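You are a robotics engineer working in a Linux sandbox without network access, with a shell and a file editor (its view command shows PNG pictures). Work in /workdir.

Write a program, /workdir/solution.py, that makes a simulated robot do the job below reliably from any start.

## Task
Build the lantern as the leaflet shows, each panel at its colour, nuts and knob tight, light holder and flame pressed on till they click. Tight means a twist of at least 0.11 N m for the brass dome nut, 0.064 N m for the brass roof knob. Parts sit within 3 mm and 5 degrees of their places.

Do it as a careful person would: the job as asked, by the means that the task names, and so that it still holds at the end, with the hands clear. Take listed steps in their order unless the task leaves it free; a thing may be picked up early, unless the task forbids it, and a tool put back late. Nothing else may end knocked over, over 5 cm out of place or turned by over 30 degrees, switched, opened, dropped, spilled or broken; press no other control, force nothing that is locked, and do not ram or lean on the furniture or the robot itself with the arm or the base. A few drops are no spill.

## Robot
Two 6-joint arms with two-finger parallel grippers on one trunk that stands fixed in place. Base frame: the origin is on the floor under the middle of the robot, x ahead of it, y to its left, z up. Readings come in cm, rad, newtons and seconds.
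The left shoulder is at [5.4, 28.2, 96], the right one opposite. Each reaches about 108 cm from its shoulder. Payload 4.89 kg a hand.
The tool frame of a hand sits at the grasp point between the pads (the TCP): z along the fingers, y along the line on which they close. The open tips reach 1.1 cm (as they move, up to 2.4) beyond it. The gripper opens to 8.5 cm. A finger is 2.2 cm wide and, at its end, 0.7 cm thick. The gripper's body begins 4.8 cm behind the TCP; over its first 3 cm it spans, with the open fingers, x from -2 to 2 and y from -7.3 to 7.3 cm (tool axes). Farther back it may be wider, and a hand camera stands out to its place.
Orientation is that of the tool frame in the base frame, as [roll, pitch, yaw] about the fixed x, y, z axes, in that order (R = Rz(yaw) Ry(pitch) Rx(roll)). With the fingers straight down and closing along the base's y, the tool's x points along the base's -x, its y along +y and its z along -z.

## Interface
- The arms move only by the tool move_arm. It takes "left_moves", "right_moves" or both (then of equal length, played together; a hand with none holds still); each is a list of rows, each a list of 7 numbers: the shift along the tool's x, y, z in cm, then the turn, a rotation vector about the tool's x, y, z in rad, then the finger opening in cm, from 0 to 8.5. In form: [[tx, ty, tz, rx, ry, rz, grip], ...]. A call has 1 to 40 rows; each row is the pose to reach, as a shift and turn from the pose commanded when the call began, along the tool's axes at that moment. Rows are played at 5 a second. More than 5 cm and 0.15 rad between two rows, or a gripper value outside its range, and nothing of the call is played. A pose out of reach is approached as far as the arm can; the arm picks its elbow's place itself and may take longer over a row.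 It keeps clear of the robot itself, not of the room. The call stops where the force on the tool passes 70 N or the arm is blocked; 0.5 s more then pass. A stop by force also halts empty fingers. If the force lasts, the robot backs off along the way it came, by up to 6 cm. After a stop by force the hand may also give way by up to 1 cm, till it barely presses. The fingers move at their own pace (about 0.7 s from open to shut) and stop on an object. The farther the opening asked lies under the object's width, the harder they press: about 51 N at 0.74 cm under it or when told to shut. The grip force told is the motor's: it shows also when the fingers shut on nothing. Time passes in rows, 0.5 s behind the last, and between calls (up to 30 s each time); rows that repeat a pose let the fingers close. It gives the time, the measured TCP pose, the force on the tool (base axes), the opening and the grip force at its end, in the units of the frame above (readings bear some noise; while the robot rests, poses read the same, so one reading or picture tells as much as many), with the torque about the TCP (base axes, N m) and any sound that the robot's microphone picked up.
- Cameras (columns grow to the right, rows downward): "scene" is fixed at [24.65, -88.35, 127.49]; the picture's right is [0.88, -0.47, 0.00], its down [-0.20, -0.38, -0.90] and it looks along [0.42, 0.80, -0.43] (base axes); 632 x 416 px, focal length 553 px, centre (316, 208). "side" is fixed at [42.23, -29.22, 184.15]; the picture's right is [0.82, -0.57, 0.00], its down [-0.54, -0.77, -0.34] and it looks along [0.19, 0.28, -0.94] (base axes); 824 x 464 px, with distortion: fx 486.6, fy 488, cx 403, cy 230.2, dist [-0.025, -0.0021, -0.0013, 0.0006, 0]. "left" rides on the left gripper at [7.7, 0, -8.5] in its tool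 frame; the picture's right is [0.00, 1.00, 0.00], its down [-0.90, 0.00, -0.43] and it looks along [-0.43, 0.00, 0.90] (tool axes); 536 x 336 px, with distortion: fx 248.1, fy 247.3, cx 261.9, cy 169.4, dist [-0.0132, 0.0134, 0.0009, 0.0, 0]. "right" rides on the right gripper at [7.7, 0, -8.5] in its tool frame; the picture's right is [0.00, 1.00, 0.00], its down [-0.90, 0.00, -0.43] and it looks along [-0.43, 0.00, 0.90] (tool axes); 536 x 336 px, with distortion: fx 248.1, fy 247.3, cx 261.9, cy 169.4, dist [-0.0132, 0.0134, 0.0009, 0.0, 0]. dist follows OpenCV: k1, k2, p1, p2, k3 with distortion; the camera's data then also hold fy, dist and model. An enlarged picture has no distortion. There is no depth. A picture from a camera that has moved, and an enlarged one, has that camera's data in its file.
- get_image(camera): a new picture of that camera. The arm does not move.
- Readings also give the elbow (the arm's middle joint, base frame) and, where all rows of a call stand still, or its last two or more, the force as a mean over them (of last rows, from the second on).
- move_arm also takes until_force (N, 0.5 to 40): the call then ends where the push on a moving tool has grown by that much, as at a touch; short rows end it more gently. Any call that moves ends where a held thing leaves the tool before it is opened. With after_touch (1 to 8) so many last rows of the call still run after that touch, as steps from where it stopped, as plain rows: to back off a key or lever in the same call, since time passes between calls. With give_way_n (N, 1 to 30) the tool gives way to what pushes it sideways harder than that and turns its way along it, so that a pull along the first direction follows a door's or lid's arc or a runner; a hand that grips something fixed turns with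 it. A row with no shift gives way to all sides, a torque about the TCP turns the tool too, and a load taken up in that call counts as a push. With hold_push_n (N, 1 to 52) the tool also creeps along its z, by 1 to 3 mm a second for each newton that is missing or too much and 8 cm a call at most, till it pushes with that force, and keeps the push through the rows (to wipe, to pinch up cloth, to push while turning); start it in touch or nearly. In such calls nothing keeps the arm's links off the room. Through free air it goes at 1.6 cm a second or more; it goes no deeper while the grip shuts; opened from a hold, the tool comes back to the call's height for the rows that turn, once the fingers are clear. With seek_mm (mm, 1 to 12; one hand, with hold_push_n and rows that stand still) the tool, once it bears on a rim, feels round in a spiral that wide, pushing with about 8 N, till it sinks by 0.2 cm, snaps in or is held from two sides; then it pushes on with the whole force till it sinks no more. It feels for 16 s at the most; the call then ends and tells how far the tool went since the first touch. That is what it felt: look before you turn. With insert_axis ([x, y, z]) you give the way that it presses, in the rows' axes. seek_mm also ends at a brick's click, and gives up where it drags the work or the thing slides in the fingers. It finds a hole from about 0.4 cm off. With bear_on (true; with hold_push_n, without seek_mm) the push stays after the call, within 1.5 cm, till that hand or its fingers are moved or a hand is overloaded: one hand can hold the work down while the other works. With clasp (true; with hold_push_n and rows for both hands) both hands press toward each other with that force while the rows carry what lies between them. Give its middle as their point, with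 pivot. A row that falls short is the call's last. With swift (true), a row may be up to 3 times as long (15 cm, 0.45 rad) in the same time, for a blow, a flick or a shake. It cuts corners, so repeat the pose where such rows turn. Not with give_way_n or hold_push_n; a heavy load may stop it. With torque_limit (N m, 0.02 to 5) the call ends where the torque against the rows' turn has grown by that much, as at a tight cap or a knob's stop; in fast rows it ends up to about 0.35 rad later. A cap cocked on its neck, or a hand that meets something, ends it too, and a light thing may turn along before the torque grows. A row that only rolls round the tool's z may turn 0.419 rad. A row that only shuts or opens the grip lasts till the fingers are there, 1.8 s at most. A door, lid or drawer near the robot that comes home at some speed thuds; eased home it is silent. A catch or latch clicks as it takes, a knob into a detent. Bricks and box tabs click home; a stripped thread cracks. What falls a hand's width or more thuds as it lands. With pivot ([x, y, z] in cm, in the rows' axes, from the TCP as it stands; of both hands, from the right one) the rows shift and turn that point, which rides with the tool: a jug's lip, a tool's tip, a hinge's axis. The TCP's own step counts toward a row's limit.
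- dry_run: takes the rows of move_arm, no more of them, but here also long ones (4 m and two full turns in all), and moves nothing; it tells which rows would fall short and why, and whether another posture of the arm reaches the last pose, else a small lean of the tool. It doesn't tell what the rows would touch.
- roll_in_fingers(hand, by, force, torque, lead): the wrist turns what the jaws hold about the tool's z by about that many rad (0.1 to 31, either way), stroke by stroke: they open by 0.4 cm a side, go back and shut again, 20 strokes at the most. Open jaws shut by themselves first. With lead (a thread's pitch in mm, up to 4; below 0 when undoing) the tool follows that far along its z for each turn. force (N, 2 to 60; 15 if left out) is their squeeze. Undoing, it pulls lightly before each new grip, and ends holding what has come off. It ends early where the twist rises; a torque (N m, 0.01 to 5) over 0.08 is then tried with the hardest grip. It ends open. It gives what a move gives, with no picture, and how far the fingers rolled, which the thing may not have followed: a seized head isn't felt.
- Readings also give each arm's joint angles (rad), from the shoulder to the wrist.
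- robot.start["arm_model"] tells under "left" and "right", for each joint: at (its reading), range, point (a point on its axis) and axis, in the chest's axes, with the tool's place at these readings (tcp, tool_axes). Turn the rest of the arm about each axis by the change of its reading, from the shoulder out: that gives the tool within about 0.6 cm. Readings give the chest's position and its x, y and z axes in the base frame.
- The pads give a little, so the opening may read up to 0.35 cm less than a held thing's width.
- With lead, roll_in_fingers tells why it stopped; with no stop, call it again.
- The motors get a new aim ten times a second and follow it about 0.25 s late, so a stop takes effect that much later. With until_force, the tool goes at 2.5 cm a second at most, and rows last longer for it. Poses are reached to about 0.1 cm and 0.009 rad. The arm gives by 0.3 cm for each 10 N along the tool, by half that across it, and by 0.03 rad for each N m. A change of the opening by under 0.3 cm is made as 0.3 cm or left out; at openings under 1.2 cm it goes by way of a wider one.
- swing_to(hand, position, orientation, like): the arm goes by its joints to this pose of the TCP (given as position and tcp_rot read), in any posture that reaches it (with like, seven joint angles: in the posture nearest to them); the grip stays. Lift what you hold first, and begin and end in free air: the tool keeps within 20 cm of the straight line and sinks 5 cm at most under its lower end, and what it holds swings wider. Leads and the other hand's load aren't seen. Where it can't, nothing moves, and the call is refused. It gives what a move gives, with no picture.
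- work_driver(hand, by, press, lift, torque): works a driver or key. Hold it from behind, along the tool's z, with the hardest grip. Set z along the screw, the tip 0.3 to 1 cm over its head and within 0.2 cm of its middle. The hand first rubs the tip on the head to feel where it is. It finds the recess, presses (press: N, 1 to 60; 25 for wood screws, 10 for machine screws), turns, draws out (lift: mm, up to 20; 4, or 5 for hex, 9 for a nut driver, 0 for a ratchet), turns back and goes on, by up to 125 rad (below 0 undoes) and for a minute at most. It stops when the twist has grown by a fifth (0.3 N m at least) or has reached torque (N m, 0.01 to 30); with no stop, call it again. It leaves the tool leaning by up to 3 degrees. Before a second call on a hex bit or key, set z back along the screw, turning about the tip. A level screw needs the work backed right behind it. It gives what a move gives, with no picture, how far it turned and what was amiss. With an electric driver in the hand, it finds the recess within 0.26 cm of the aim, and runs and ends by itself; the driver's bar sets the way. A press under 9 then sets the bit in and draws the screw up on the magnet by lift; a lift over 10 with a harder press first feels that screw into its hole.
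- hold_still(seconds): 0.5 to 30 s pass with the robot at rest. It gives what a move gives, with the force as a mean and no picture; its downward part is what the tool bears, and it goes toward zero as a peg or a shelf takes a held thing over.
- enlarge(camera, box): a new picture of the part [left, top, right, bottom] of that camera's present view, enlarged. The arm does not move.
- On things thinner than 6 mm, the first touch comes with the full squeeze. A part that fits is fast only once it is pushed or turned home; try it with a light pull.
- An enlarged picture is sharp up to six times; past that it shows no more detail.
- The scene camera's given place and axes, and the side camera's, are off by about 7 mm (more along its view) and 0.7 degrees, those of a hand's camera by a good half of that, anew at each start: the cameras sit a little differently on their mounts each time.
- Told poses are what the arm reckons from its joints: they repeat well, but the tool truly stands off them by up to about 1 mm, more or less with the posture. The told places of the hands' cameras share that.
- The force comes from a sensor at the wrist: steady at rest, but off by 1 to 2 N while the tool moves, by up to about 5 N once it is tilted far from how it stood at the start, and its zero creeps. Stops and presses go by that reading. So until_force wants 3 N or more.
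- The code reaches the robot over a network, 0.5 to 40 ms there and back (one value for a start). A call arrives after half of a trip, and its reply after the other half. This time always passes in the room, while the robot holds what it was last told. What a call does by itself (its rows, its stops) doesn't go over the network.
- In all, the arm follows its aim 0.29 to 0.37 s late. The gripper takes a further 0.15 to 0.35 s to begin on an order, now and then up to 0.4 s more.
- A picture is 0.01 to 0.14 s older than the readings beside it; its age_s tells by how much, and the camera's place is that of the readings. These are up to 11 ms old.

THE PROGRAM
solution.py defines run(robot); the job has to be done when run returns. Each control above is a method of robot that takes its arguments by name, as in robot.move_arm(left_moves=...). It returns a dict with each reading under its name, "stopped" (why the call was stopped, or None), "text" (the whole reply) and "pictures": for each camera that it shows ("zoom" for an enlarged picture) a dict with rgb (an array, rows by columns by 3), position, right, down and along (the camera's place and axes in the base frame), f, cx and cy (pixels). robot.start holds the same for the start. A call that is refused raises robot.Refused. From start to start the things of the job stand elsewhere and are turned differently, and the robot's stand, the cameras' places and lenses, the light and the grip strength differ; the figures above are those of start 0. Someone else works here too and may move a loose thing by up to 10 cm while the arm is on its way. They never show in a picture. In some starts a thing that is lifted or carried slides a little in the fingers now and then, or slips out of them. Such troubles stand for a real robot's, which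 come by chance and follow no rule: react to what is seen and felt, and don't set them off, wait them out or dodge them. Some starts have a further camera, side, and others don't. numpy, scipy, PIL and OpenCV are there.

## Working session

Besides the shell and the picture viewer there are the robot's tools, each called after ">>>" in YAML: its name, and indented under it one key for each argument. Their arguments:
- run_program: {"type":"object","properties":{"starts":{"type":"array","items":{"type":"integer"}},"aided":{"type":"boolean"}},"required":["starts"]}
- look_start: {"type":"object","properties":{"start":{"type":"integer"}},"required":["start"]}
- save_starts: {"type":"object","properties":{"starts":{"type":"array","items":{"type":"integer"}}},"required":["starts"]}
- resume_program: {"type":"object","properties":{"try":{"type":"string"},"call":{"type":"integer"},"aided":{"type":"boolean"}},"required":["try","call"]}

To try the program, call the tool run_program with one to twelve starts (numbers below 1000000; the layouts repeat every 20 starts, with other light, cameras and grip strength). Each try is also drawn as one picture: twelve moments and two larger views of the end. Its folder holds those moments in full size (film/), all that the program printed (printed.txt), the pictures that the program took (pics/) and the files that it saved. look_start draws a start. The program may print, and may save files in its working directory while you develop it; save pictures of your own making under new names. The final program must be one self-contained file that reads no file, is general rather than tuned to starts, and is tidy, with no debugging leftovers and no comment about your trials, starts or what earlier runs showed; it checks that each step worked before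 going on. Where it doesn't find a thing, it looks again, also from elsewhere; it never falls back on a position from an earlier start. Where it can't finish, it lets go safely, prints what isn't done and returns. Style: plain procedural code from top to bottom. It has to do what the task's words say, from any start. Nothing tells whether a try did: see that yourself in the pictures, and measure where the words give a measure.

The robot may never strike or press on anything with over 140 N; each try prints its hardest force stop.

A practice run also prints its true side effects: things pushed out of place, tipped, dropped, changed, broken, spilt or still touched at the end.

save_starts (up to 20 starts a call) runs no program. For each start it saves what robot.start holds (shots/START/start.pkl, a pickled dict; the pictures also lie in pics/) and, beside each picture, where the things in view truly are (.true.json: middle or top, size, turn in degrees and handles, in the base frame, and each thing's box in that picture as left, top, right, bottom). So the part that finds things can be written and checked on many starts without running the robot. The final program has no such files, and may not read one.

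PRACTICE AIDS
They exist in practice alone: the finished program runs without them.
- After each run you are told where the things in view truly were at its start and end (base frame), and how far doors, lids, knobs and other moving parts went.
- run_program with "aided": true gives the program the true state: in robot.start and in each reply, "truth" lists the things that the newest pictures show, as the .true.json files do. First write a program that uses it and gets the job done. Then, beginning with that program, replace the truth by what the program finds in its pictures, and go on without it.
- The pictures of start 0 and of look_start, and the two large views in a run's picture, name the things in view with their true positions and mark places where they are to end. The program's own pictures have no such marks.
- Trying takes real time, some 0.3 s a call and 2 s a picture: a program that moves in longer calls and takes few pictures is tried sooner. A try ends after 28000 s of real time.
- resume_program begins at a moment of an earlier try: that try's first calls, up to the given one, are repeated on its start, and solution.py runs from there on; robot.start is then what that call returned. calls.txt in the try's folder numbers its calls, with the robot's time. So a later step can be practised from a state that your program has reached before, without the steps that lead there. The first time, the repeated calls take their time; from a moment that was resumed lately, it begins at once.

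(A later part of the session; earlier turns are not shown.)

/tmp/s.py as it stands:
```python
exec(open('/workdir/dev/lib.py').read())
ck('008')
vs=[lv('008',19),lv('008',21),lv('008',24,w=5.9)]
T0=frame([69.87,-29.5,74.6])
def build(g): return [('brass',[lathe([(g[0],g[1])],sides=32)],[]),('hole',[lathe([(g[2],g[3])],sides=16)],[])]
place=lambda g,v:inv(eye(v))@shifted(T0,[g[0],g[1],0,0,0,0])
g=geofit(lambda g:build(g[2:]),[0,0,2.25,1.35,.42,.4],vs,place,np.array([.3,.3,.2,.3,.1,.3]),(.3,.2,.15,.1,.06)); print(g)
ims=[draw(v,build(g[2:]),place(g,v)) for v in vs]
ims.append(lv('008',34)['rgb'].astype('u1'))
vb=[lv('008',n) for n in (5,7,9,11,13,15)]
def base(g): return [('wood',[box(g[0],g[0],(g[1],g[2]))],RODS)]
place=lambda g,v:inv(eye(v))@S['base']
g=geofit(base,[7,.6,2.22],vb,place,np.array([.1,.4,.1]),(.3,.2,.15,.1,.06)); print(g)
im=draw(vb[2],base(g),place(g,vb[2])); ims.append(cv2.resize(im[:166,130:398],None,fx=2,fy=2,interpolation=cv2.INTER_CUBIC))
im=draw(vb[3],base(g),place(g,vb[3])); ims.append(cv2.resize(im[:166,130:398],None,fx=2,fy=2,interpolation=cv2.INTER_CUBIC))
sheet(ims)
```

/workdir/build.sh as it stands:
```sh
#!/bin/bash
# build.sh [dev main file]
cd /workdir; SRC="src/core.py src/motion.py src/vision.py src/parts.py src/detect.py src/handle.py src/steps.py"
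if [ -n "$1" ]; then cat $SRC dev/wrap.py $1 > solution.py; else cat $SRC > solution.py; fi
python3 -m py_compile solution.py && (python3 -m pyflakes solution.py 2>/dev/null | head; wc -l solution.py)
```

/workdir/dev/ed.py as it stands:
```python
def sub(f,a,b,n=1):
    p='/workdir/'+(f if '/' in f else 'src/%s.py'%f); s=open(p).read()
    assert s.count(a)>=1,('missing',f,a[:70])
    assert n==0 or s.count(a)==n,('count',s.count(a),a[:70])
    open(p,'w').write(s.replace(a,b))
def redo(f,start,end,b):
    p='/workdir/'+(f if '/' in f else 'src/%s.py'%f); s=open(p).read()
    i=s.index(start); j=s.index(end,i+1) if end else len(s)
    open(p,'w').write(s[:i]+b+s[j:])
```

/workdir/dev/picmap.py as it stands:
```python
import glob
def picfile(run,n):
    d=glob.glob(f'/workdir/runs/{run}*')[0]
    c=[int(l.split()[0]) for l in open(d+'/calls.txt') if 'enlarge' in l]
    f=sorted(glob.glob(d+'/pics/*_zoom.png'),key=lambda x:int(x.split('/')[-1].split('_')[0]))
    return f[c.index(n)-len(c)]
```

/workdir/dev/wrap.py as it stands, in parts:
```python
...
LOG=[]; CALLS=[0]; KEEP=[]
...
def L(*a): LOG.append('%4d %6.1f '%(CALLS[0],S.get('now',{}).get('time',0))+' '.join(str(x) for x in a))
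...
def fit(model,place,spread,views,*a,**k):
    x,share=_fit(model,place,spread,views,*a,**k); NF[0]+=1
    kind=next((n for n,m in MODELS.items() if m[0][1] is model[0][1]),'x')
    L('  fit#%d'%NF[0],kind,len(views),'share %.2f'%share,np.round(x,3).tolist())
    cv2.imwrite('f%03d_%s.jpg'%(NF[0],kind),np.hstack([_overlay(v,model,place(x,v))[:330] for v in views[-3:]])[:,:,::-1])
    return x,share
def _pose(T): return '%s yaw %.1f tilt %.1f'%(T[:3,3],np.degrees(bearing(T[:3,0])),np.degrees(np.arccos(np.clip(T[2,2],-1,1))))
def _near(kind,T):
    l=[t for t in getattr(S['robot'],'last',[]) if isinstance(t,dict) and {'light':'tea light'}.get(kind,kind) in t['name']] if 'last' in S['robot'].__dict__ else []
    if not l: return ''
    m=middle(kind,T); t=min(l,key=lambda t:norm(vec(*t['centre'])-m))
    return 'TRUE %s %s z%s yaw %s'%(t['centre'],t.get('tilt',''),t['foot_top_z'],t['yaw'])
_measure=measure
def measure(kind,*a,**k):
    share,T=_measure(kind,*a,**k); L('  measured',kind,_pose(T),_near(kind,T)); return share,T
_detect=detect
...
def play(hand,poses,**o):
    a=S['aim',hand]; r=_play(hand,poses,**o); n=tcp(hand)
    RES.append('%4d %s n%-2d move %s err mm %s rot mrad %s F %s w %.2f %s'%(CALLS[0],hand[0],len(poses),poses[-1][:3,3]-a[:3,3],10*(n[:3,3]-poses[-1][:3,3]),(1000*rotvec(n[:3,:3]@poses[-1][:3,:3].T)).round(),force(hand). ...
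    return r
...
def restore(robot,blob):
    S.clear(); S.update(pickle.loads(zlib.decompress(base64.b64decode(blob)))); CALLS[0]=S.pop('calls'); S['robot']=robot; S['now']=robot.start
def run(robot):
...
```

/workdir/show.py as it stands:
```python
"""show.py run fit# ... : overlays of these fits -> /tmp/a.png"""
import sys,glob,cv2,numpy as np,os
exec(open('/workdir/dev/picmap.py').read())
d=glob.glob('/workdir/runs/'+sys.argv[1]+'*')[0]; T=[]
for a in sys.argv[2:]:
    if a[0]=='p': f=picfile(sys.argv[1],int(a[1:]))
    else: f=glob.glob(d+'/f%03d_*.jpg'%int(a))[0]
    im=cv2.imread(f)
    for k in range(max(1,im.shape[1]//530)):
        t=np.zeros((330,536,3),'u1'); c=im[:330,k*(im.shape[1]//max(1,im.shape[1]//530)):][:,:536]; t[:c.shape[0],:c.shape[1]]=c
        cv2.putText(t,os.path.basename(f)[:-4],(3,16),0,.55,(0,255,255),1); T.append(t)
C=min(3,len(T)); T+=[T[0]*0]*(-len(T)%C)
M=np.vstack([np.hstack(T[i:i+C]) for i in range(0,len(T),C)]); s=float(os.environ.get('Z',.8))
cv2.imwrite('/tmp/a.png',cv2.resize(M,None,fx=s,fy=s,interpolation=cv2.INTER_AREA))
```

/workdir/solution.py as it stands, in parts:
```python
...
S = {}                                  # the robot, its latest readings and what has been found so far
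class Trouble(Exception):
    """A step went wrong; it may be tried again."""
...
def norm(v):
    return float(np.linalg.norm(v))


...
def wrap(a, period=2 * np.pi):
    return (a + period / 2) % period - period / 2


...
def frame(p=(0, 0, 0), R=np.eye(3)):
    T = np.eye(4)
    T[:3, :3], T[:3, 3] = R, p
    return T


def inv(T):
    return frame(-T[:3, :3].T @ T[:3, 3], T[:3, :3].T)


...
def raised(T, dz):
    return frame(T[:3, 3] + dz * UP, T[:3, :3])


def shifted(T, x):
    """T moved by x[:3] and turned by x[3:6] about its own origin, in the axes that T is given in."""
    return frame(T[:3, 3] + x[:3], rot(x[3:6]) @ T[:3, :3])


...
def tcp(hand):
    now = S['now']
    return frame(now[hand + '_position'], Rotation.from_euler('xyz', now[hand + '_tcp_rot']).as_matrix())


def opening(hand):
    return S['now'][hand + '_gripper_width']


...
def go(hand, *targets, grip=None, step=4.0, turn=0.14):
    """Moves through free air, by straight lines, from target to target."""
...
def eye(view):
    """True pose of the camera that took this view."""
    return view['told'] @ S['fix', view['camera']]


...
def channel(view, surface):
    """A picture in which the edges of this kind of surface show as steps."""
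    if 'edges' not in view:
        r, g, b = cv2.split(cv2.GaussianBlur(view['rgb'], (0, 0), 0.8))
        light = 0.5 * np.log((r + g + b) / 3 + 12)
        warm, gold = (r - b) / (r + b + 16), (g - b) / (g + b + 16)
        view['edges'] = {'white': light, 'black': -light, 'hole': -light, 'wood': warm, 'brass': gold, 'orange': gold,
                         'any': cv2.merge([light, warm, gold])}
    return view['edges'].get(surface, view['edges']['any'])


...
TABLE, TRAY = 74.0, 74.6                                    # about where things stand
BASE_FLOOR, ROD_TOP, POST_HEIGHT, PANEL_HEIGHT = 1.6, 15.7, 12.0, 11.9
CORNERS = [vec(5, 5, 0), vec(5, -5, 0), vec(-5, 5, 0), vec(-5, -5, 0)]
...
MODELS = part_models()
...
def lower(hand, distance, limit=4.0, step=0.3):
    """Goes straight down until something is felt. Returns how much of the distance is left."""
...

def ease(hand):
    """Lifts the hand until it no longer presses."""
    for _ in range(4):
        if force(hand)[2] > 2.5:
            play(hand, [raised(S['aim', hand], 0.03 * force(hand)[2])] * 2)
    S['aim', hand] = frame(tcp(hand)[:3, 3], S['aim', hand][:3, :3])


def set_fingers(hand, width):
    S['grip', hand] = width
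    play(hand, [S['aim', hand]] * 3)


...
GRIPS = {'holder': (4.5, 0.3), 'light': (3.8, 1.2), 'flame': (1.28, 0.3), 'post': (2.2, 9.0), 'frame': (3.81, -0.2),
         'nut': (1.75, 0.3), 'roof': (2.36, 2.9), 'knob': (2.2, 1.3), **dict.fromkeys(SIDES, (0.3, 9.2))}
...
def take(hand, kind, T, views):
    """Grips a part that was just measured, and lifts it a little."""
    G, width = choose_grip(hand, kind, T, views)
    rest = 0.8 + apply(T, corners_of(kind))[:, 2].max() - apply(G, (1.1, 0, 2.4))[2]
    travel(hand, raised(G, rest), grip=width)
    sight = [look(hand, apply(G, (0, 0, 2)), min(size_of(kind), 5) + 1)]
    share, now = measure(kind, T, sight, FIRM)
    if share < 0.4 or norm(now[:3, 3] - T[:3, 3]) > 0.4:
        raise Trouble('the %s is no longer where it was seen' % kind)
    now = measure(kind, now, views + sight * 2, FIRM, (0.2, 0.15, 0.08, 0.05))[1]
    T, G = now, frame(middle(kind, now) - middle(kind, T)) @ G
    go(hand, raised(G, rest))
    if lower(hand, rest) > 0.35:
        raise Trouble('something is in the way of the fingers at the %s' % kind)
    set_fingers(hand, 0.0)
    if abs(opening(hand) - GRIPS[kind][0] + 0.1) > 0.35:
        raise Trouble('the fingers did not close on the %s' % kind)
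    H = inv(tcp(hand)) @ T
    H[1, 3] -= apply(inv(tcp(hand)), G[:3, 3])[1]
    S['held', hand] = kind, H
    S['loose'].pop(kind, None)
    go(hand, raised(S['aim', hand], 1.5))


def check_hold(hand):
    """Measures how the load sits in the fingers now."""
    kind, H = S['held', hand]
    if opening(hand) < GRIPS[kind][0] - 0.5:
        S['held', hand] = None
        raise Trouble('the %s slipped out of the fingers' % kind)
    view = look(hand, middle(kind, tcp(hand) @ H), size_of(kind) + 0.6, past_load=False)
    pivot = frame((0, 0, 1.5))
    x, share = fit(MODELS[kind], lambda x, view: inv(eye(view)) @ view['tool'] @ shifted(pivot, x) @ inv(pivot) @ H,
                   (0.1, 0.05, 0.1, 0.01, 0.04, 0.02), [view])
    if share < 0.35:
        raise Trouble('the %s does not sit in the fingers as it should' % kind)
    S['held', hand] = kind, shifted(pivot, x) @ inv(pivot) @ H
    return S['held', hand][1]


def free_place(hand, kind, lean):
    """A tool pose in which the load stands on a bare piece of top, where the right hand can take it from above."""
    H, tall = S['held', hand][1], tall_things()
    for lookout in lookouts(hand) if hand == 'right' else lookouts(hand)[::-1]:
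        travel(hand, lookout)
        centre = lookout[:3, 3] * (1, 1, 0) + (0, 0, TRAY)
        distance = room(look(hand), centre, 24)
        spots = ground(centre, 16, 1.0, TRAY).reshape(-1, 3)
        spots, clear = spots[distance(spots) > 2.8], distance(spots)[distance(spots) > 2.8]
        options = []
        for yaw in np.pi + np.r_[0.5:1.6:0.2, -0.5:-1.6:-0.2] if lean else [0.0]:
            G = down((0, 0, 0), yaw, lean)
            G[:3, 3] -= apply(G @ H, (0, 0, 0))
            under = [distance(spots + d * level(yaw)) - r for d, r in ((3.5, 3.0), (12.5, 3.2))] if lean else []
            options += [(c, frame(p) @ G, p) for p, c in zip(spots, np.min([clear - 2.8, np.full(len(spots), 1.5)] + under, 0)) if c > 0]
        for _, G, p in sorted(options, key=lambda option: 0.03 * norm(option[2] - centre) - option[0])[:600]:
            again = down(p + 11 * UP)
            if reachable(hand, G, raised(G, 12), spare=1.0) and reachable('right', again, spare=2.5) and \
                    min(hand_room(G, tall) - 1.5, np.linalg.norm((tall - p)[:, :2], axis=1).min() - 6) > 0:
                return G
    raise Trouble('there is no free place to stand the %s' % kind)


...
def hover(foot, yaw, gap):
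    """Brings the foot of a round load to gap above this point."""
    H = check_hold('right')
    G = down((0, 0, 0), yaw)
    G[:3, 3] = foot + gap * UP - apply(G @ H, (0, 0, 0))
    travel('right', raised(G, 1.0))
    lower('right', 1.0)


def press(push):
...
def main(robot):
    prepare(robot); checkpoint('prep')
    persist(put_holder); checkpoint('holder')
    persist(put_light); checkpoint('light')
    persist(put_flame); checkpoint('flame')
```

```bash
cd /workdir; sed -n 10,38p runs/009_start0/res.txt | cut -c1-170; python3 show.py 009 6 11 8 10 9
```

```text
  18 r n13 move [  3.4   9.8 -10.6] err mm [-0.24  0.53 -0.8 ] rot mrad [-0.  2.  2.] F [-0.4 -0.3  0.3] w 8.53 
  20 r n13 move [0. 0. 0.] err mm [-0.14  0.43 -0.7 ] rot mrad [ 1. -0. -1.] F [-0.4 -0.2  0.2] w 8.53 
  22 r n2  move [ 0.01 -0.05  0.  ] err mm [-0.2   0.89 -0.7 ] rot mrad [ 1. -0.  2.] F [-0.1  0.   0.2] w 5.93 
  23 r n5  move [  0.   0. -14.] err mm [-0.2   0.19 -0.44] rot mrad [ 1. -0.  2.] F [-0.2 -0.1  0.3] w 5.93 
  25 r n2  move [ 0.   -0.04 -0.06] err mm [-0.23  0.75 -0.59] rot mrad [ 1. -0.  2.] F [-0.2  0.   0.5] w 5.93 
  26 r n8  move [ 0.    0.   -2.19] err mm [ 0.07  0.75 -0.4 ] rot mrad [ 1. -0.  2.] F [-0.1  0.   0.2] w 5.93 {'until_force': 4.0}
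  27 r n3  move [0. 0. 0.] err mm [ 0.07  0.75 -0.4 ] rot mrad [-2.  0.  2.] F [-0.3  0.   0.3] w 4.47 
  28 r n2  move [0.  0.  1.5] err mm [-0.03  0.65 -0.7 ] rot mrad [ 1. -0.  2.] F [-0.3  0.  -1.4] w 4.47 
  29 r n5  move [ 0.    0.   14.81] err mm [-0.03  0.25 -0.08] rot mrad [1. 2. 2.] F [ 0.2 -0.2 -1.5] w 4.47 
  30 r n12 move [ 4.59 17.28  0.  ] err mm [0.06 0.43 0.22] rot mrad [ 7. -1. -3.] F [-0.2 -0.5 -1. ] w 4.47 
  32 r n13 move [0. 0. 0.] err mm [ 0.16  0.63 -0.28] rot mrad [-1.  0.  3.] F [-0.1 -0.1 -0.7] w 4.47 
  35 r n2  move [0.01 0.03 0.07] err mm [ 0.1   0.33 -0.19] rot mrad [-1.  0.  2.] F [ 0.  -0.1 -0.9] w 4.47 
  36 r n5  move [  0.     0.   -13.36] err mm [-0.1   0.53 -0.61] rot mrad [-1.  0.  2.] F [-0.4 -0.1 -0.7] w 4.47 
  37 r n4  move [ 0.  0. -1.] err mm [ 0.1   0.23 -0.61] rot mrad [-0.  2.  2.] F [-0.6 -0.1 -0.5] w 4.47 {'until_force': 4.0}
  38 r n9  move [ 0.   0.  -1.3] err mm [0.1  0.13 5.59] rot mrad [-1.  0.  2.] F [-0.2  0.   0. ] w 4.47 {'until_force': 5.0}
  39 r n12 move [0. 0. 0.] err mm [ 0.2   0.13 -2.4 ] rot mrad [-1. -5.  4.] F [-13.2  -4.9  43.8] w 4.47 {'hold_push_n': 45}
  40 r n2  move [0.   0.   1.31] err mm [  0.2    0.13 -15.54] rot mrad [-1. -5.  4.] F [-2.8 -2.8 16.2] w 4.47 
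  41 r n2  move [0.   0.   0.49] err mm [ 0.    0.   -4.86] rot mrad [-1. -5.  4.] F [ 0.3 -1.8  5.9] w 4.47 
  42 r n2  move [0.   0.   0.18] err mm [ 0.    0.   -6.63] rot mrad [-1. -3.  4.] F [ 0.9 -1.5  4. ] w 4.47 
  43 r n2  move [0.   0.   0.12] err mm [-0.1  0.1 -1.2] rot mrad [ 0. -3.  2.] F [ 2.2 -1.3  0.2] w 4.47 
  44 r n3  move [0. 0. 0.] err mm [-0.1  0.  -0.2] rot mrad [ 0. -3.  2.] F [-0.2  0.   0.1] w 5.67 
  45 r n5  move [ 0.    0.   15.21] err mm [-0.4  0.1 -0.3] rot mrad [ 0. -3.  2.] F [-0.2 -0.2 -0.6] w 5.72 
  46 r n9  move [ -8.02 -27.05  10.6 ] err mm [ 0.26 -0.27 -0.4 ] rot mrad [-0.  0. -5.] F [ 0.1  0.5 -0.4] w 8.53 
  48 r n13 move [  3.4   1.8 -10.6] err mm [ 0.16  0.73 -0.7 ] rot mrad [ 0.  2. -1.] F [-0.1  0.  -0.1] w 8.48 
  50 r n13 move [0. 0. 0.] err mm [ 0.26  0.53 -0.4 ] rot mrad [-0. -0.  2.] F [-0.2  0.3  0.2] w 8.53 
  52 r n2  move [-0.21 -0.08  0.  ] err mm [ 0.38 -0.07 -0.6 ] rot mrad [-1.  0. -1.] F [-0.1  0.   0.2] w 5.20 
  53 r n5  move [  0.     0.   -12.36] err mm [-0.02  0.33 -0.79] rot mrad [-1.  0. -1.] F [-0.3  0.2  0.4] w 5.20 
  55 r n2  move [ 0.01  0.   -0.07] err mm [-0.1   0.29 -0.02] rot mrad [-1.  0. -1.] F [-0.4  0.   0.1] w 5.20 
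  56 r n10 move [ 0.    0.   -2.81] err mm [-0.3   0.19 -0.07] rot mrad [-1.  0. -1.] F [-0.2  0.1  0.2] w 5.20 {'until_force': 4.0}
```

View /tmp/a.png

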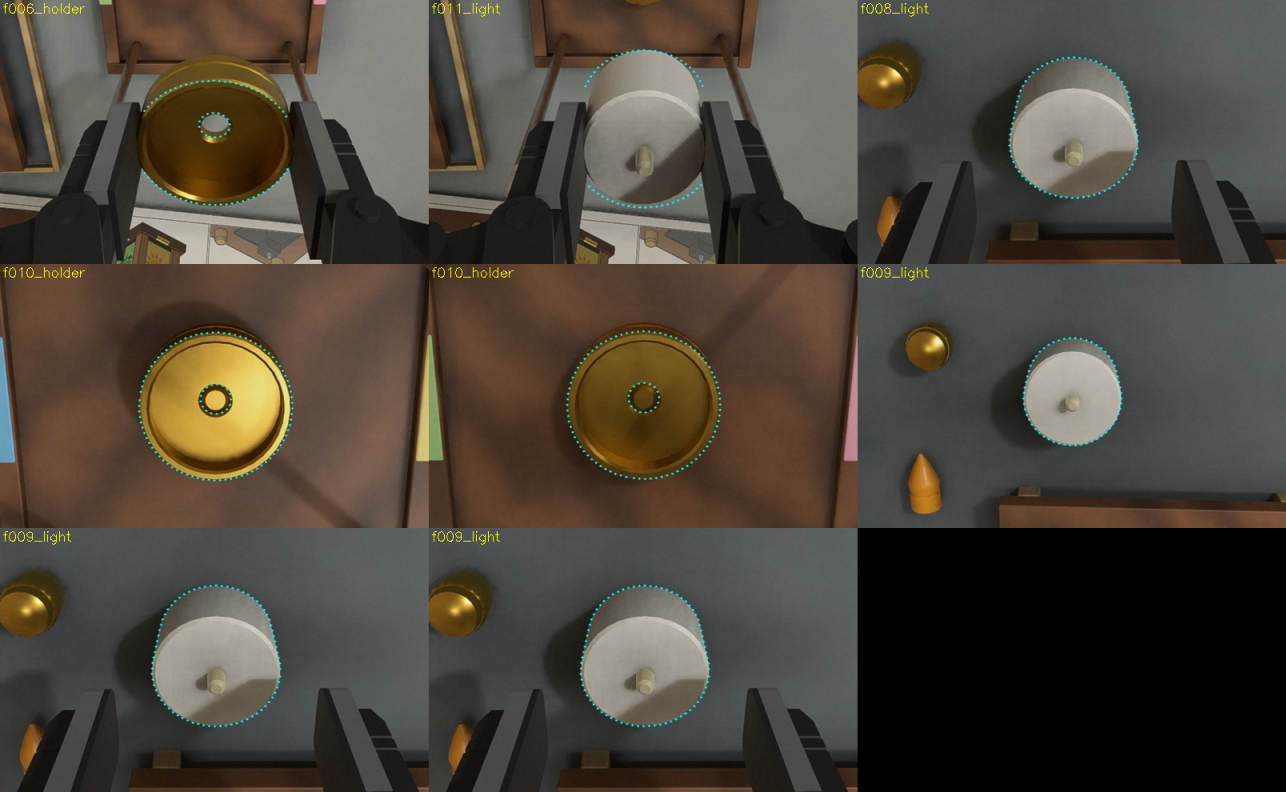

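```bash
cd /workdir && python3 - <<'E'
exec(open('/workdir/dev/ed.py').read())
sub('parts',"BASE_FLOOR, ROD_TOP, POST_HEIGHT, PANEL_HEIGHT = 1.6,","BASE_FLOOR, ROD_TOP, POST_HEIGHT, PANEL_HEIGHT = 1.7,")
redo('handle',"    pivot = frame((0, 0, 1.5))","def free_place",'''    pivot = frame((0, 0, 1.2))

    def slid(x):
        return shifted(pivot, x) @ inv(pivot) @ H

    def place(x, view):
        return inv(eye(view)) @ view['tool'] @ slid(x)

    x, share = fit(MODELS[kind], place, (0.06, 0.04, 0.04, 0.005, 0.02, 0.02), [view], (0.2, 0.15, 0.08, 0.05))
    if share < 0.7:
        tries = [fit(MODELS[kind], place, (0.3, 0.04, 0.5, 0.005, 0.15, 0.02), [view], (0.6, 0.4, 0.25, 0.15, 0.08, 0.05), (0, 0, z, 0, a, 0))
                 for z in (0, 0.6) for a in (0, 0.12, -0.12)]
        x, share = max(tries + [(x, share + 0.15)], key=lambda t: t[1])
    if share < 0.3:
        raise Trouble('the %s does not sit in the fingers as it should' % kind)
    S['held', hand] = kind, slid(x)
    return slid(x)


''')
sub('handle',"    set_fingers(hand, 0.0)\n","    set_fingers(hand, GRIPS[kind][0] - 0.12 if kind == 'light' else 0.0)          # the tea light's shell is thin\n")
sub('handle',"""    if lower(hand, rest) > 0.35:
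        raise Trouble('something is in the way of the fingers at the %s' % kind)
""","""    settle(hand, raised(G, rest), 0.05)
    deeper = 0.35 if T[2, 2] < 0.5 else 0.0                 # a part on its side is gripped just over the top it lies on
    if lower(hand, rest + deeper, 3.0, 0.2) > deeper + 0.3:
        raise Trouble('something is in the way of the fingers at the %s' % kind)
    if deeper:
        go(hand, raised(S['aim', hand], 0.08))
""")
sub('handle',"def ease(",'''def settle(hand, T, tolerance=0.025):
    """Works off what the hand is left beside T, to the side."""
    for _ in range(6):
        miss = (T[:3, 3] - tcp(hand)[:3, 3]) * (1, 1, 0)
        if norm(miss) < tolerance:
            break
        there = frame(miss) @ S['aim', hand]
        play(hand, [raised(there, 0.2), there])


def ease(''')
sub('steps',"    lower('right', 1.0)\n","    lower('right', 1.0)\n    settle('right', G)\n")
sub('vision',"{'white': light, 'black'","{'black'")
sub('dev/wrap.py',"w %.2f %s'%","w %.2f %.0fN %s'%")
sub('dev/wrap.py',"opening(hand),o or ''","opening(hand),S['now'][hand+'_gripper_force'],o or ''")
sub('dev/wrap.py',"""    L('  fit#%d'%NF[0],kind,len(views),'share %.2f'%share,np.round(x,3).tolist())
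""","""    LAST[:]=['#%d %s n%d sh %.2f'%(NF[0],kind,len(views),share)]
    if sys._getframe(1).f_code.co_name not in('measure',): L('  fit',LAST[0],np.round(x,2).tolist())
""")
sub('dev/wrap.py',"L('  measured',kind,_pose(T),_near(kind,T))","L('  meas',LAST[0],_pose(T),_near(kind,T))")
sub('dev/wrap.py',"LOG=[];","import sys\nLAST=[]; LOG=[];")
sub('dev/wrap.py',"'TRUE %s %s z%s yaw %s'%(t['centre'],t.get('tilt',''),t['foot_top_z'],t['yaw'])","'TRUE %s z%s y%s t%s'%(t['centre'][:2],t['foot_top_z'][0],t['yaw'],t.get('tilt',''))")
E
cat > resume.py <<'E'
"""resume.py RUN_startK checkpoint 'python code' -> builds solution.py that restores the checkpoint; prints the call number"""
import sys,glob,zlib,base64,pickle,subprocess
d=glob.glob('/workdir/runs/'+sys.argv[1]+'*')[0]
raw=open(f'{d}/ck_{sys.argv[2]}.pkl','rb').read(); S=pickle.loads(raw)
for h in('left','right'):
    v=S['lens',h]; S['lens',h]={k:(x[:,:,:1].astype('u1')*0 if k=='rgb' else x) for k,x in v.items()}
blob=base64.b64encode(zlib.compress(pickle.dumps(S))).decode()
open('/tmp/resume_main.py','w').write("\n\ndef main(robot):\n    restore(robot,'%s')\n"%blob+''.join('    '+l+'\n' for l in sys.argv[3].split('\n')))
subprocess.run(['/workdir/build.sh','/tmp/resume_main.py']); print('try',d.split('/')[-1],'call',S['calls'])
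E
python3 resume.py 009 holder "persist(put_light); checkpoint('light')
persist(put_flame); checkpoint('flame')"
```

```text
1140 solution.py
try 009_start0 call 45
```

>>> resume_program:
  try: "009_start0"
  call: 45
  aided: true

```text
start 0: the program ran to its end; ended at 411 s after 221 calls; force stops 0; side effects: none; picture: runs/010_start0/film.png
truly, at the start (base frame, cm): lantern base middle [74.2, -12.2, 81.9], turned -93.0 degrees; grooved corner post middle [64.6, 19.3, 80.6], turned -84.0 degrees; yellow sun panel middle [75.8, 30.4, 80.5], turned -84.0 degrees; grooved corner post middle [65.2, 12.3, 80.6], turned 6.0 degrees; green leaf panel middle [62.2, 29.1, 80.5], turned -84.0 degrees; grooved corner post middle [73.5, 20.1, 80.6], turned 96.0 degrees; blue wave panel middle [82.5, 31.1, 80.5], turned -84.0 degrees; grooved corner post middle [74.2, 13.2, 80.6], turned -84.0 degrees; pink heart panel middle [69.0, 29.7, 80.5], turned -84.0 degrees; battery tea light middle [69.5, -37.5, 76.1], turned -92.0 degrees; lantern top frame middle [81.4, -33.8, 76.1], turned -92.0 degrees; lantern roof middle [81.0, -48.3, 77.0], turned -92.0 degrees; brass dome nut middle [61.2, -21.6, 74.9], turned -169.0 degrees; brass dome nut middle [62.9, -33.3, 75.5], turned -92.0 degrees; brass dome nut middle [62.7, -38.3, 75.5], turned -92.0 degrees; brass dome nut middle [67.7, -43.1, 75.5], turned -150.0 degrees
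truly, at the end (base frame, cm): lantern base middle [74.2, -12.2, 81.9], turned -93.0 degrees; grooved corner post middle [64.6, 19.3, 80.6], turned -84.0 degrees; yellow sun panel middle [75.8, 30.4, 80.5], turned -84.0 degrees; grooved corner post middle [65.2, 12.3, 80.6], turned 6.0 degrees; green leaf panel middle [62.2, 29.1, 80.5], turned -84.0 degrees; grooved corner post middle [73.5, 20.1, 80.6], turned 96.0 degrees; blue wave panel middle [82.5, 31.1, 80.5], turned -84.0 degrees; grooved corner post middle [74.2, 13.2, 80.6], turned -84.0 degrees; pink heart panel middle [69.0, 29.7, 80.5], turned -84.0 degrees; battery tea light middle [74.2, -12.1, 77.9], turned -95.0 degrees; lantern top frame middle [81.8, -33.8, 76.1], turned -91.0 degrees; lantern roof middle [81.0, -48.3, 77.0], turned -92.0 degrees; brass dome nut middle [61.2, -21.6, 74.9], turned -169.0 degrees; brass dome nut middle [62.9, -33.3, 75.5], turned -92.0 degrees; brass dome nut middle [62.7, -38.3, 75.5], turned -92.0 degrees; brass dome nut middle [67.7, -43.1, 75.5], turned -150.0 degrees
FAILED te('right', kind)
               ~~~~~~^^^^^^^^^^^^^^^
  File "solution.py", line 778, in locate
    raise Trouble('the %s is not to be found' % kind)
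<run_path>.Trouble: the flame is not to be found

calls 266 cpu 9 real 324
```

```bash
cd /workdir && d=$(ls -d runs/* | tail -1); echo $d; cut -c1-200 $d/log.txt | head -70
```

```text
runs/010_start0
  45   69.7 put_light
  47   72.1   detect light 0.81(70,-37) 0.51(70,-75) 0.51(97,-33) 0.49(101,-22) 0.47(74,-2)
  51   78.8   meas #1 light n2 sh 1.00 [ 69.5  -37.54  74.74] yaw -0.8 tilt 0.6 TRUE [69.5, -37.4] z74.6 y-92.0 t0
  51   78.8 take right light
  54   82.2   meas #2 light n1 sh 1.00 [ 69.54 -37.47  74.69] yaw -0.8 tilt 0.6 TRUE [69.5, -37.4] z74.6 y-92.0 t0
  54   82.2   meas #3 light n4 sh 0.74 [ 69.52 -37.48  74.71] yaw -0.8 tilt 0.8 TRUE [69.5, -37.4] z74.6 y-92.0 t0
  61   92.3    move r {'until_force': 3.0} [ 69.46 -37.51  78.09] F [-0.2  0.   0.2] w 5.2 | 
  63   95.0 sight holder 4
  68  103.1   meas #4 holder n2 sh 0.71 [ 74.26 -12.25  75.91] yaw -3.1 tilt 0.2 
  68  103.1   -> sight [ 74.26 -12.25  75.91] yaw -3.1 tilt 0.0
  68  103.1 check_hold right
  69  103.1   fit #5 light n1 sh 0.58 [-0.01, -0.0, 0.0, 0.0, -0.0, 0.0]
  69  103.1   fit #6 light n1 sh 0.92 [-0.13, -0.01, 0.15, -0.0, 0.04, 0.0]
  69  103.1   fit #7 light n1 sh 0.92 [-0.13, -0.01, 0.15, -0.0, 0.04, 0.0]
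  69  103.1   fit #8 light n1 sh 0.44 [0.29, -0.01, -0.57, 0.0, -0.02, 0.0]
  69  103.1   fit #9 light n1 sh 0.92 [-0.13, -0.01, 0.15, -0.0, 0.04, 0.0]
  69  103.1   fit #10 light n1 sh 0.92 [-0.13, -0.01, 0.15, -0.0, 0.04, 0.0]
  69  103.1   fit #11 light n1 sh 0.92 [-0.13, -0.01, 0.15, -0.0, 0.04, 0.0]
  69  103.1   -> check_hold [-0.12 -0.01  3.53] yaw 179.9 tilt 178.7
  72  107.4    move r {'until_force': 4.0} [ 74.15 -12.21  81.24] F [-0.3  0.  -0.2] w 3.8 | 
  73  109.5    move r {'until_force': 4.0} [ 74.19 -12.2   80.16] F [ 0.4 -1.   0. ] w 3.8 | stopped in row 8 TOUCH
  75  112.8 CHECKPOINT light
  75  112.8 put_flame
  77  115.2   detect flame 0.80(74,-44)L
  81  122.0   meas #12 flame n2 sh 0.34 [ 74.42 -44.01  74.55] yaw 0.1 tilt 0.6 
  81  122.0   meas #13 flame n2 sh 0.93 [ 74.99 -44.02  75.3 ] yaw -175.1 tilt 89.5 
  81  122.0 take right flame
  84  125.0   meas #14 flame n1 sh 0.92 [ 75.04 -44.02  75.28] yaw -175.6 tilt 89.4 
  84  125.0   meas #15 flame n4 sh 0.91 [ 74.99 -44.02  75.32] yaw -175.7 tilt 89.3 
  86  129.2    move r {'until_force': 3.0} [ 73.32 -44.01  77.15] F [-1.2 -1.1  0.7] w 2.68 | 
  89  133.2 stand right flame
  89  133.2 check_hold right
  90  133.2   fit #16 flame n1 sh 0.75 [0.04, 0.01, 0.02, -0.0, 0.01, -0.0]
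  90  133.2   -> check_hold [-1.1  -0.01  2.29] yaw -1.0 tilt 106.1
  90  133.2 free_place right flame
  91  134.6    move r {} [ 73.26 -43.97  93.63] F [-0.9 -0.6 -0.4] w 0.0 | stopped in row 5 (right hand): the held thing left the tool; the commanded pose is now the measured one
  91  134.6 !! free_place the right hand was stopped on its way: stopped in row 5 (right hand): the held thing left the tool; the commanded pose is now the measured one
  91  134.6 !! stand the right hand was stopped on its way: stopped in row 5 (right hand): the held thing left the tool; the commanded pose is now the measured one
  91  134.6 !! put_flame the right hand was stopped on its way: stopped in row 5 (right hand): the held thing left the tool; the commanded pose is now the measured one
  92  135.8 put_flame
  92  135.8 sight light
  96  142.6   meas #17 light n2 sh 0.54 [ 74.27 -12.2   76.5 ] yaw -3.1 tilt 0.1 TRUE [74.2, -12.1] z76.3 y-95.0 t0
  96  142.6   -> sight [ 74.27 -12.2   76.5 ] yaw -3.1 tilt 0.0
  96  142.6 check_hold right
  96  142.6 !! check_hold the flame slipped out of the fingers
  96  142.6 !! put_flame the flame slipped out of the fingers
  97  143.9 put_flame
  99  146.4   detect flame 0.58(73,-45)
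 103  153.1   meas #18 flame n2 sh 0.29 [ 72.42 -45.07  74.53] yaw -1.7 tilt 0.3 
 103  153.1   meas #19 flame n2 sh 0.52 [ 72.44 -44.34  75.37] yaw 97.7 tilt 90.2 
 103  153.1 take right flame
 106  158.6   meas #20 flame n1 sh 0.50 [ 72.4  -44.29  75.44] yaw 95.8 tilt 90.2 
 106  158.6   meas #21 flame n4 sh 0.49 [ 72.4  -44.37  75.51] yaw 95.3 tilt 90.3 
 110  164.9    move r {'until_force': 3.0} [ 72.41 -46.04  77.16] F [-0.3 -0.1  1.4] w 2.65 | 
 113  168.8 stand right flame
 113  168.8 check_hold right
 114  168.8   fit #22 flame n1 sh 0.54 [0.01, -0.0, 0.0, 0.0, 0.0, 0.0]
 114  168.8   fit #23 flame n1 sh 0.67 [0.25, -0.0, 0.01, 0.0, -0.16, 0.0]
 114  168.8   fit #24 flame n1 sh 0.67 [0.25, -0.0, 0.01, 0.0, -0.16, 0.0]
 114  168.8   fit #25 flame n1 sh 0.68 [0.25, -0.0, 0.01, 0.0, -0.16, 0.0]
 114  168.8   fit #26 flame n1 sh 0.67 [0.25, -0.0, 0.01, 0.0, -0.16, 0.0]
 114  168.8   fit #27 flame n1 sh 0.67 [0.26, -0.0, 0.0, 0.0, -0.16, 0.0]
 114  168.8   fit #28 flame n1 sh 0.67 [0.26, -0.0, 0.01, 0.0, -0.16, 0.0]
 114  168.8   -> check_hold [-1.13  0.02  2.13] yaw 0.1 tilt 104.8
 114  168.8 free_place right flame
 117  174.3   -> free_place [ 70.47 -36.25  76.64] yaw 51.6 tilt 119.8
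 119  181.6 check_hold right
 120  181.6   fit #29 flame n1 sh 0.44 [0.01, -0.01, 0.0, 0.0, 0.0, 0.0]
 120  181.6   fit #30 flame n1 sh 0.85 [0.32, 0.0, 0.0, -0.0, -0.22, 0.0]
 120  181.6   fit #31 flame n1 sh 0.85 [0.32, 0.0, 0.0, -0.0, -0.22, 0.0]
```

```bash
cd /workdir && d=runs/010_start0; cut -c1-200 $d/log.txt | tail -n +71 | grep -v ' fit #' | head -40; sed -n '/^  5[4-9]/p;/^  6[0-2]/p;/^  8[5-9]/p;/^ 11[0-2]/p' $d/res.txt | cut -c1-150; python3 show.py 010 16 19 25 30 6
```

```text
 120  181.6   -> check_hold [-0.98  0.02  1.86] yaw 0.9 tilt 92.4
 121  183.8    move r {'until_force': 3.0} [ 70.43 -36.21  76.9 ] F [-2.9 -2.   2.9] w 1.33 | stopped in row 8 TOUCH
 123  186.6   -> stand [ 71.24 -35.21  74.86] yaw 0.0 tilt 0.0
 129  200.0   meas #36 flame n2 sh 0.23 [ 71.89 -33.91  74.63] yaw -0.6 tilt 0.9 
 129  200.0   meas #37 flame n2 sh 0.47 [ 71.67 -34.61  75.68] yaw -101.2 tilt 90.5 
 129  200.0 !! put_flame the flame did not stay standing
 131  203.1 put_flame
 133  204.7   detect flame 0.70(72,-33)
 137  211.5   meas #38 flame n2 sh 0.19 [ 71.88 -33.92  74.52] yaw 0.9 tilt 1.2 
 139  213.8   detect flame 0.51(72,-33)
 141  217.0   detect flame 0.77(72,-33) 0.35(100,-16)L
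 145  224.6   meas #39 flame n2 sh 0.26 [ 71.86 -33.99  74.65] yaw -0.6 tilt 0.3 
 145  224.6   meas #40 flame n2 sh 0.49 [ 71.68 -34.6   75.56] yaw -92.0 tilt 91.3 
 147  226.8   detect flame 0.78(72,-33)L 0.31(102,-18)L
 151  233.6   meas #41 flame n2 sh 0.22 [ 71.9  -33.92  74.52] yaw 1.2 tilt 1.3 
 151  233.6   meas #42 flame n2 sh 0.49 [ 71.69 -34.56  75.55] yaw -103.8 tilt 91.0 
 153  236.5   detect flame 
 155  239.8   detect flame 0.71(72,-33)
 159  246.6   meas #43 flame n2 sh 0.21 [ 71.88 -33.98  74.67] yaw -0.9 tilt 0.3 
 159  246.6   meas #44 flame n2 sh 0.50 [ 71.68 -34.59  75.63] yaw -94.9 tilt 91.4 
 159  246.6 take right flame
 162  252.4   meas #45 flame n1 sh 0.62 [ 71.77 -34.43  75.62] yaw -95.3 tilt 91.5 
 162  252.4   meas #46 flame n4 sh 0.52 [ 71.73 -34.57  75.5 ] yaw -95.1 tilt 91.5 
 165  256.8    move r {'until_force': 3.0} [ 72.43 -32.97  78.43] F [-0.2  0.3  0. ] w 2.0 | stopped in row 9 TOUCH
 165  256.8 !! take something is in the way of the fingers at the flame
 165  256.8 !! put_flame something is in the way of the fingers at the flame
 168  261.4 put_flame
 170  265.5   detect flame 0.65(72,-33)
 174  272.2   meas #47 flame n2 sh 0.21 [ 71.89 -33.96  74.62] yaw 1.0 tilt 0.6 
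 174  272.2   meas #48 flame n2 sh 0.47 [ 71.68 -34.59  75.61] yaw -98.4 tilt 91.3 
 176  274.6   detect flame 0.43(72,-33)
 178  276.9   detect flame 0.77(72,-33) 0.38(101,-15)L
 182  283.6   meas #49 flame n2 sh 0.24 [ 71.9  -33.97  74.62] yaw 1.4 tilt 0.6 
 182  283.6   meas #50 flame n2 sh 0.48 [ 71.72 -34.59  75.54] yaw -111.3 tilt 91.1 
 184  285.8   detect flame 0.78(72,-33)L 0.35(102,-18)L
 188  292.6   meas #51 flame n2 sh 0.22 [ 71.89 -33.92  74.57] yaw -0.3 tilt 1.3 
 188  292.6   meas #52 flame n2 sh 0.48 [ 71.68 -34.58  75.58] yaw -106.0 tilt 90.8 
 190  295.6   detect flame 0.36(72,-33)L
 192  298.9   detect flame 0.72(72,-33)
 196  305.6   meas #53 flame n2 sh 0.22 [ 71.91 -33.91  74.49] yaw 1.8 tilt 1.3 
  55 r n2  move [ 0.02  0.06 -0.03] err mm [-0.35 -0.46  0.08] rot mrad [ 1.  2. -2.] F [-0.5  0.1  0.2] w 5.20 0N 
  56 r n2  move [0.04 0.05 0.  ] err mm [-0.1  -0.03 -0.02] rot mrad [ 1.  2. -2.] F [-0.1  0.   0. ] w 5.20 0N 
  57 r n2  move [-0.02 -0.04  0.  ] err mm [ 0.15  0.41 -0.22] rot mrad [ 1.  2. -2.] F [-0.4  0.   0. ] w 5.20 0N 
  58 r n2  move [-0.02 -0.04  0.  ] err mm [-0.1  -0.26 -0.72] rot mrad [ 1.  2. -2.] F [ 0.   0.1 -0.4] w 5.20 0N 
  59 r n2  move [0.03 0.07 0.  ] err mm [ 0.25  0.18 -0.22] rot mrad [ 1.  2. -2.] F [-0.3  0.2  0. ] w 5.20 0N 
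  60 r n2  move [-0.03 -0.04  0.  ] err mm [ 0.39 -0.19 -0.42] rot mrad [ 1.  2. -2.] F [0. 0. 0.] w 5.20 0N 
  61 r n15 move [ 0.    0.   -2.81] err mm [-0.21 -0.09 -0.57] rot mrad [ 1.  2. -2.] F [-0.2  0.   0.2] w 5.20 0N {'until_force': 3.0}
  62 r n3  move [0. 0. 0.] err mm [-0.21 -0.09 -0.57] rot mrad [ 1.  2. -2.] F [-0.3  0.   0.2] w 3.80 2N 
  85 r n2  move [ 0.   -0.    0.03] err mm [-0.09  0.42  0.53] rot mrad [3. 0. 5.] F [-1.  -1.   0.3] w 2.68 0N 
  86 r n12 move [ 0.    0.   -2.34] err mm [0.41 0.22 0.98] rot mrad [3. 0. 5.] F [-1.2 -1.1  0.7] w 2.68 0N {'until_force': 3.0}
  87 r n2  move [0.   0.   0.08] err mm [0.31 0.32 0.08] rot mrad [3. 0. 5.] F [-1.  -1.   0.5] w 2.68 0N 
  88 r n3  move [0. 0. 0.] err mm [0.21 0.42 0.78] rot mrad [3. 0. 5.] F [-1.  -0.9  0.3] w 1.33 50N 
  89 r n2  move [0.  0.  1.5] err mm [0.11 0.22 0.88] rot mrad [3. 0. 5.] F [-1.  -0.8 -0.4] w 1.33 50N 
 110 r n12 move [ 0.    0.   -2.34] err mm [-0.19  0.48 -0.04] rot mrad [2. 0. 0.] F [-0.3 -0.1  1.4] w 2.65 0N {'until_force': 3.0}
 111 r n2  move [0.   0.   0.08] err mm [-0.29  0.58  0.06] rot mrad [2. 0. 0.] F [0.1 0.  0.9] w 2.65 0N 
 112 r n3  move [0. 0. 0.] err mm [-0.29  0.58  0.16] rot mrad [2. 0. 0.] F [-0.1  0.1  0.9] w 1.33 51N 
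```

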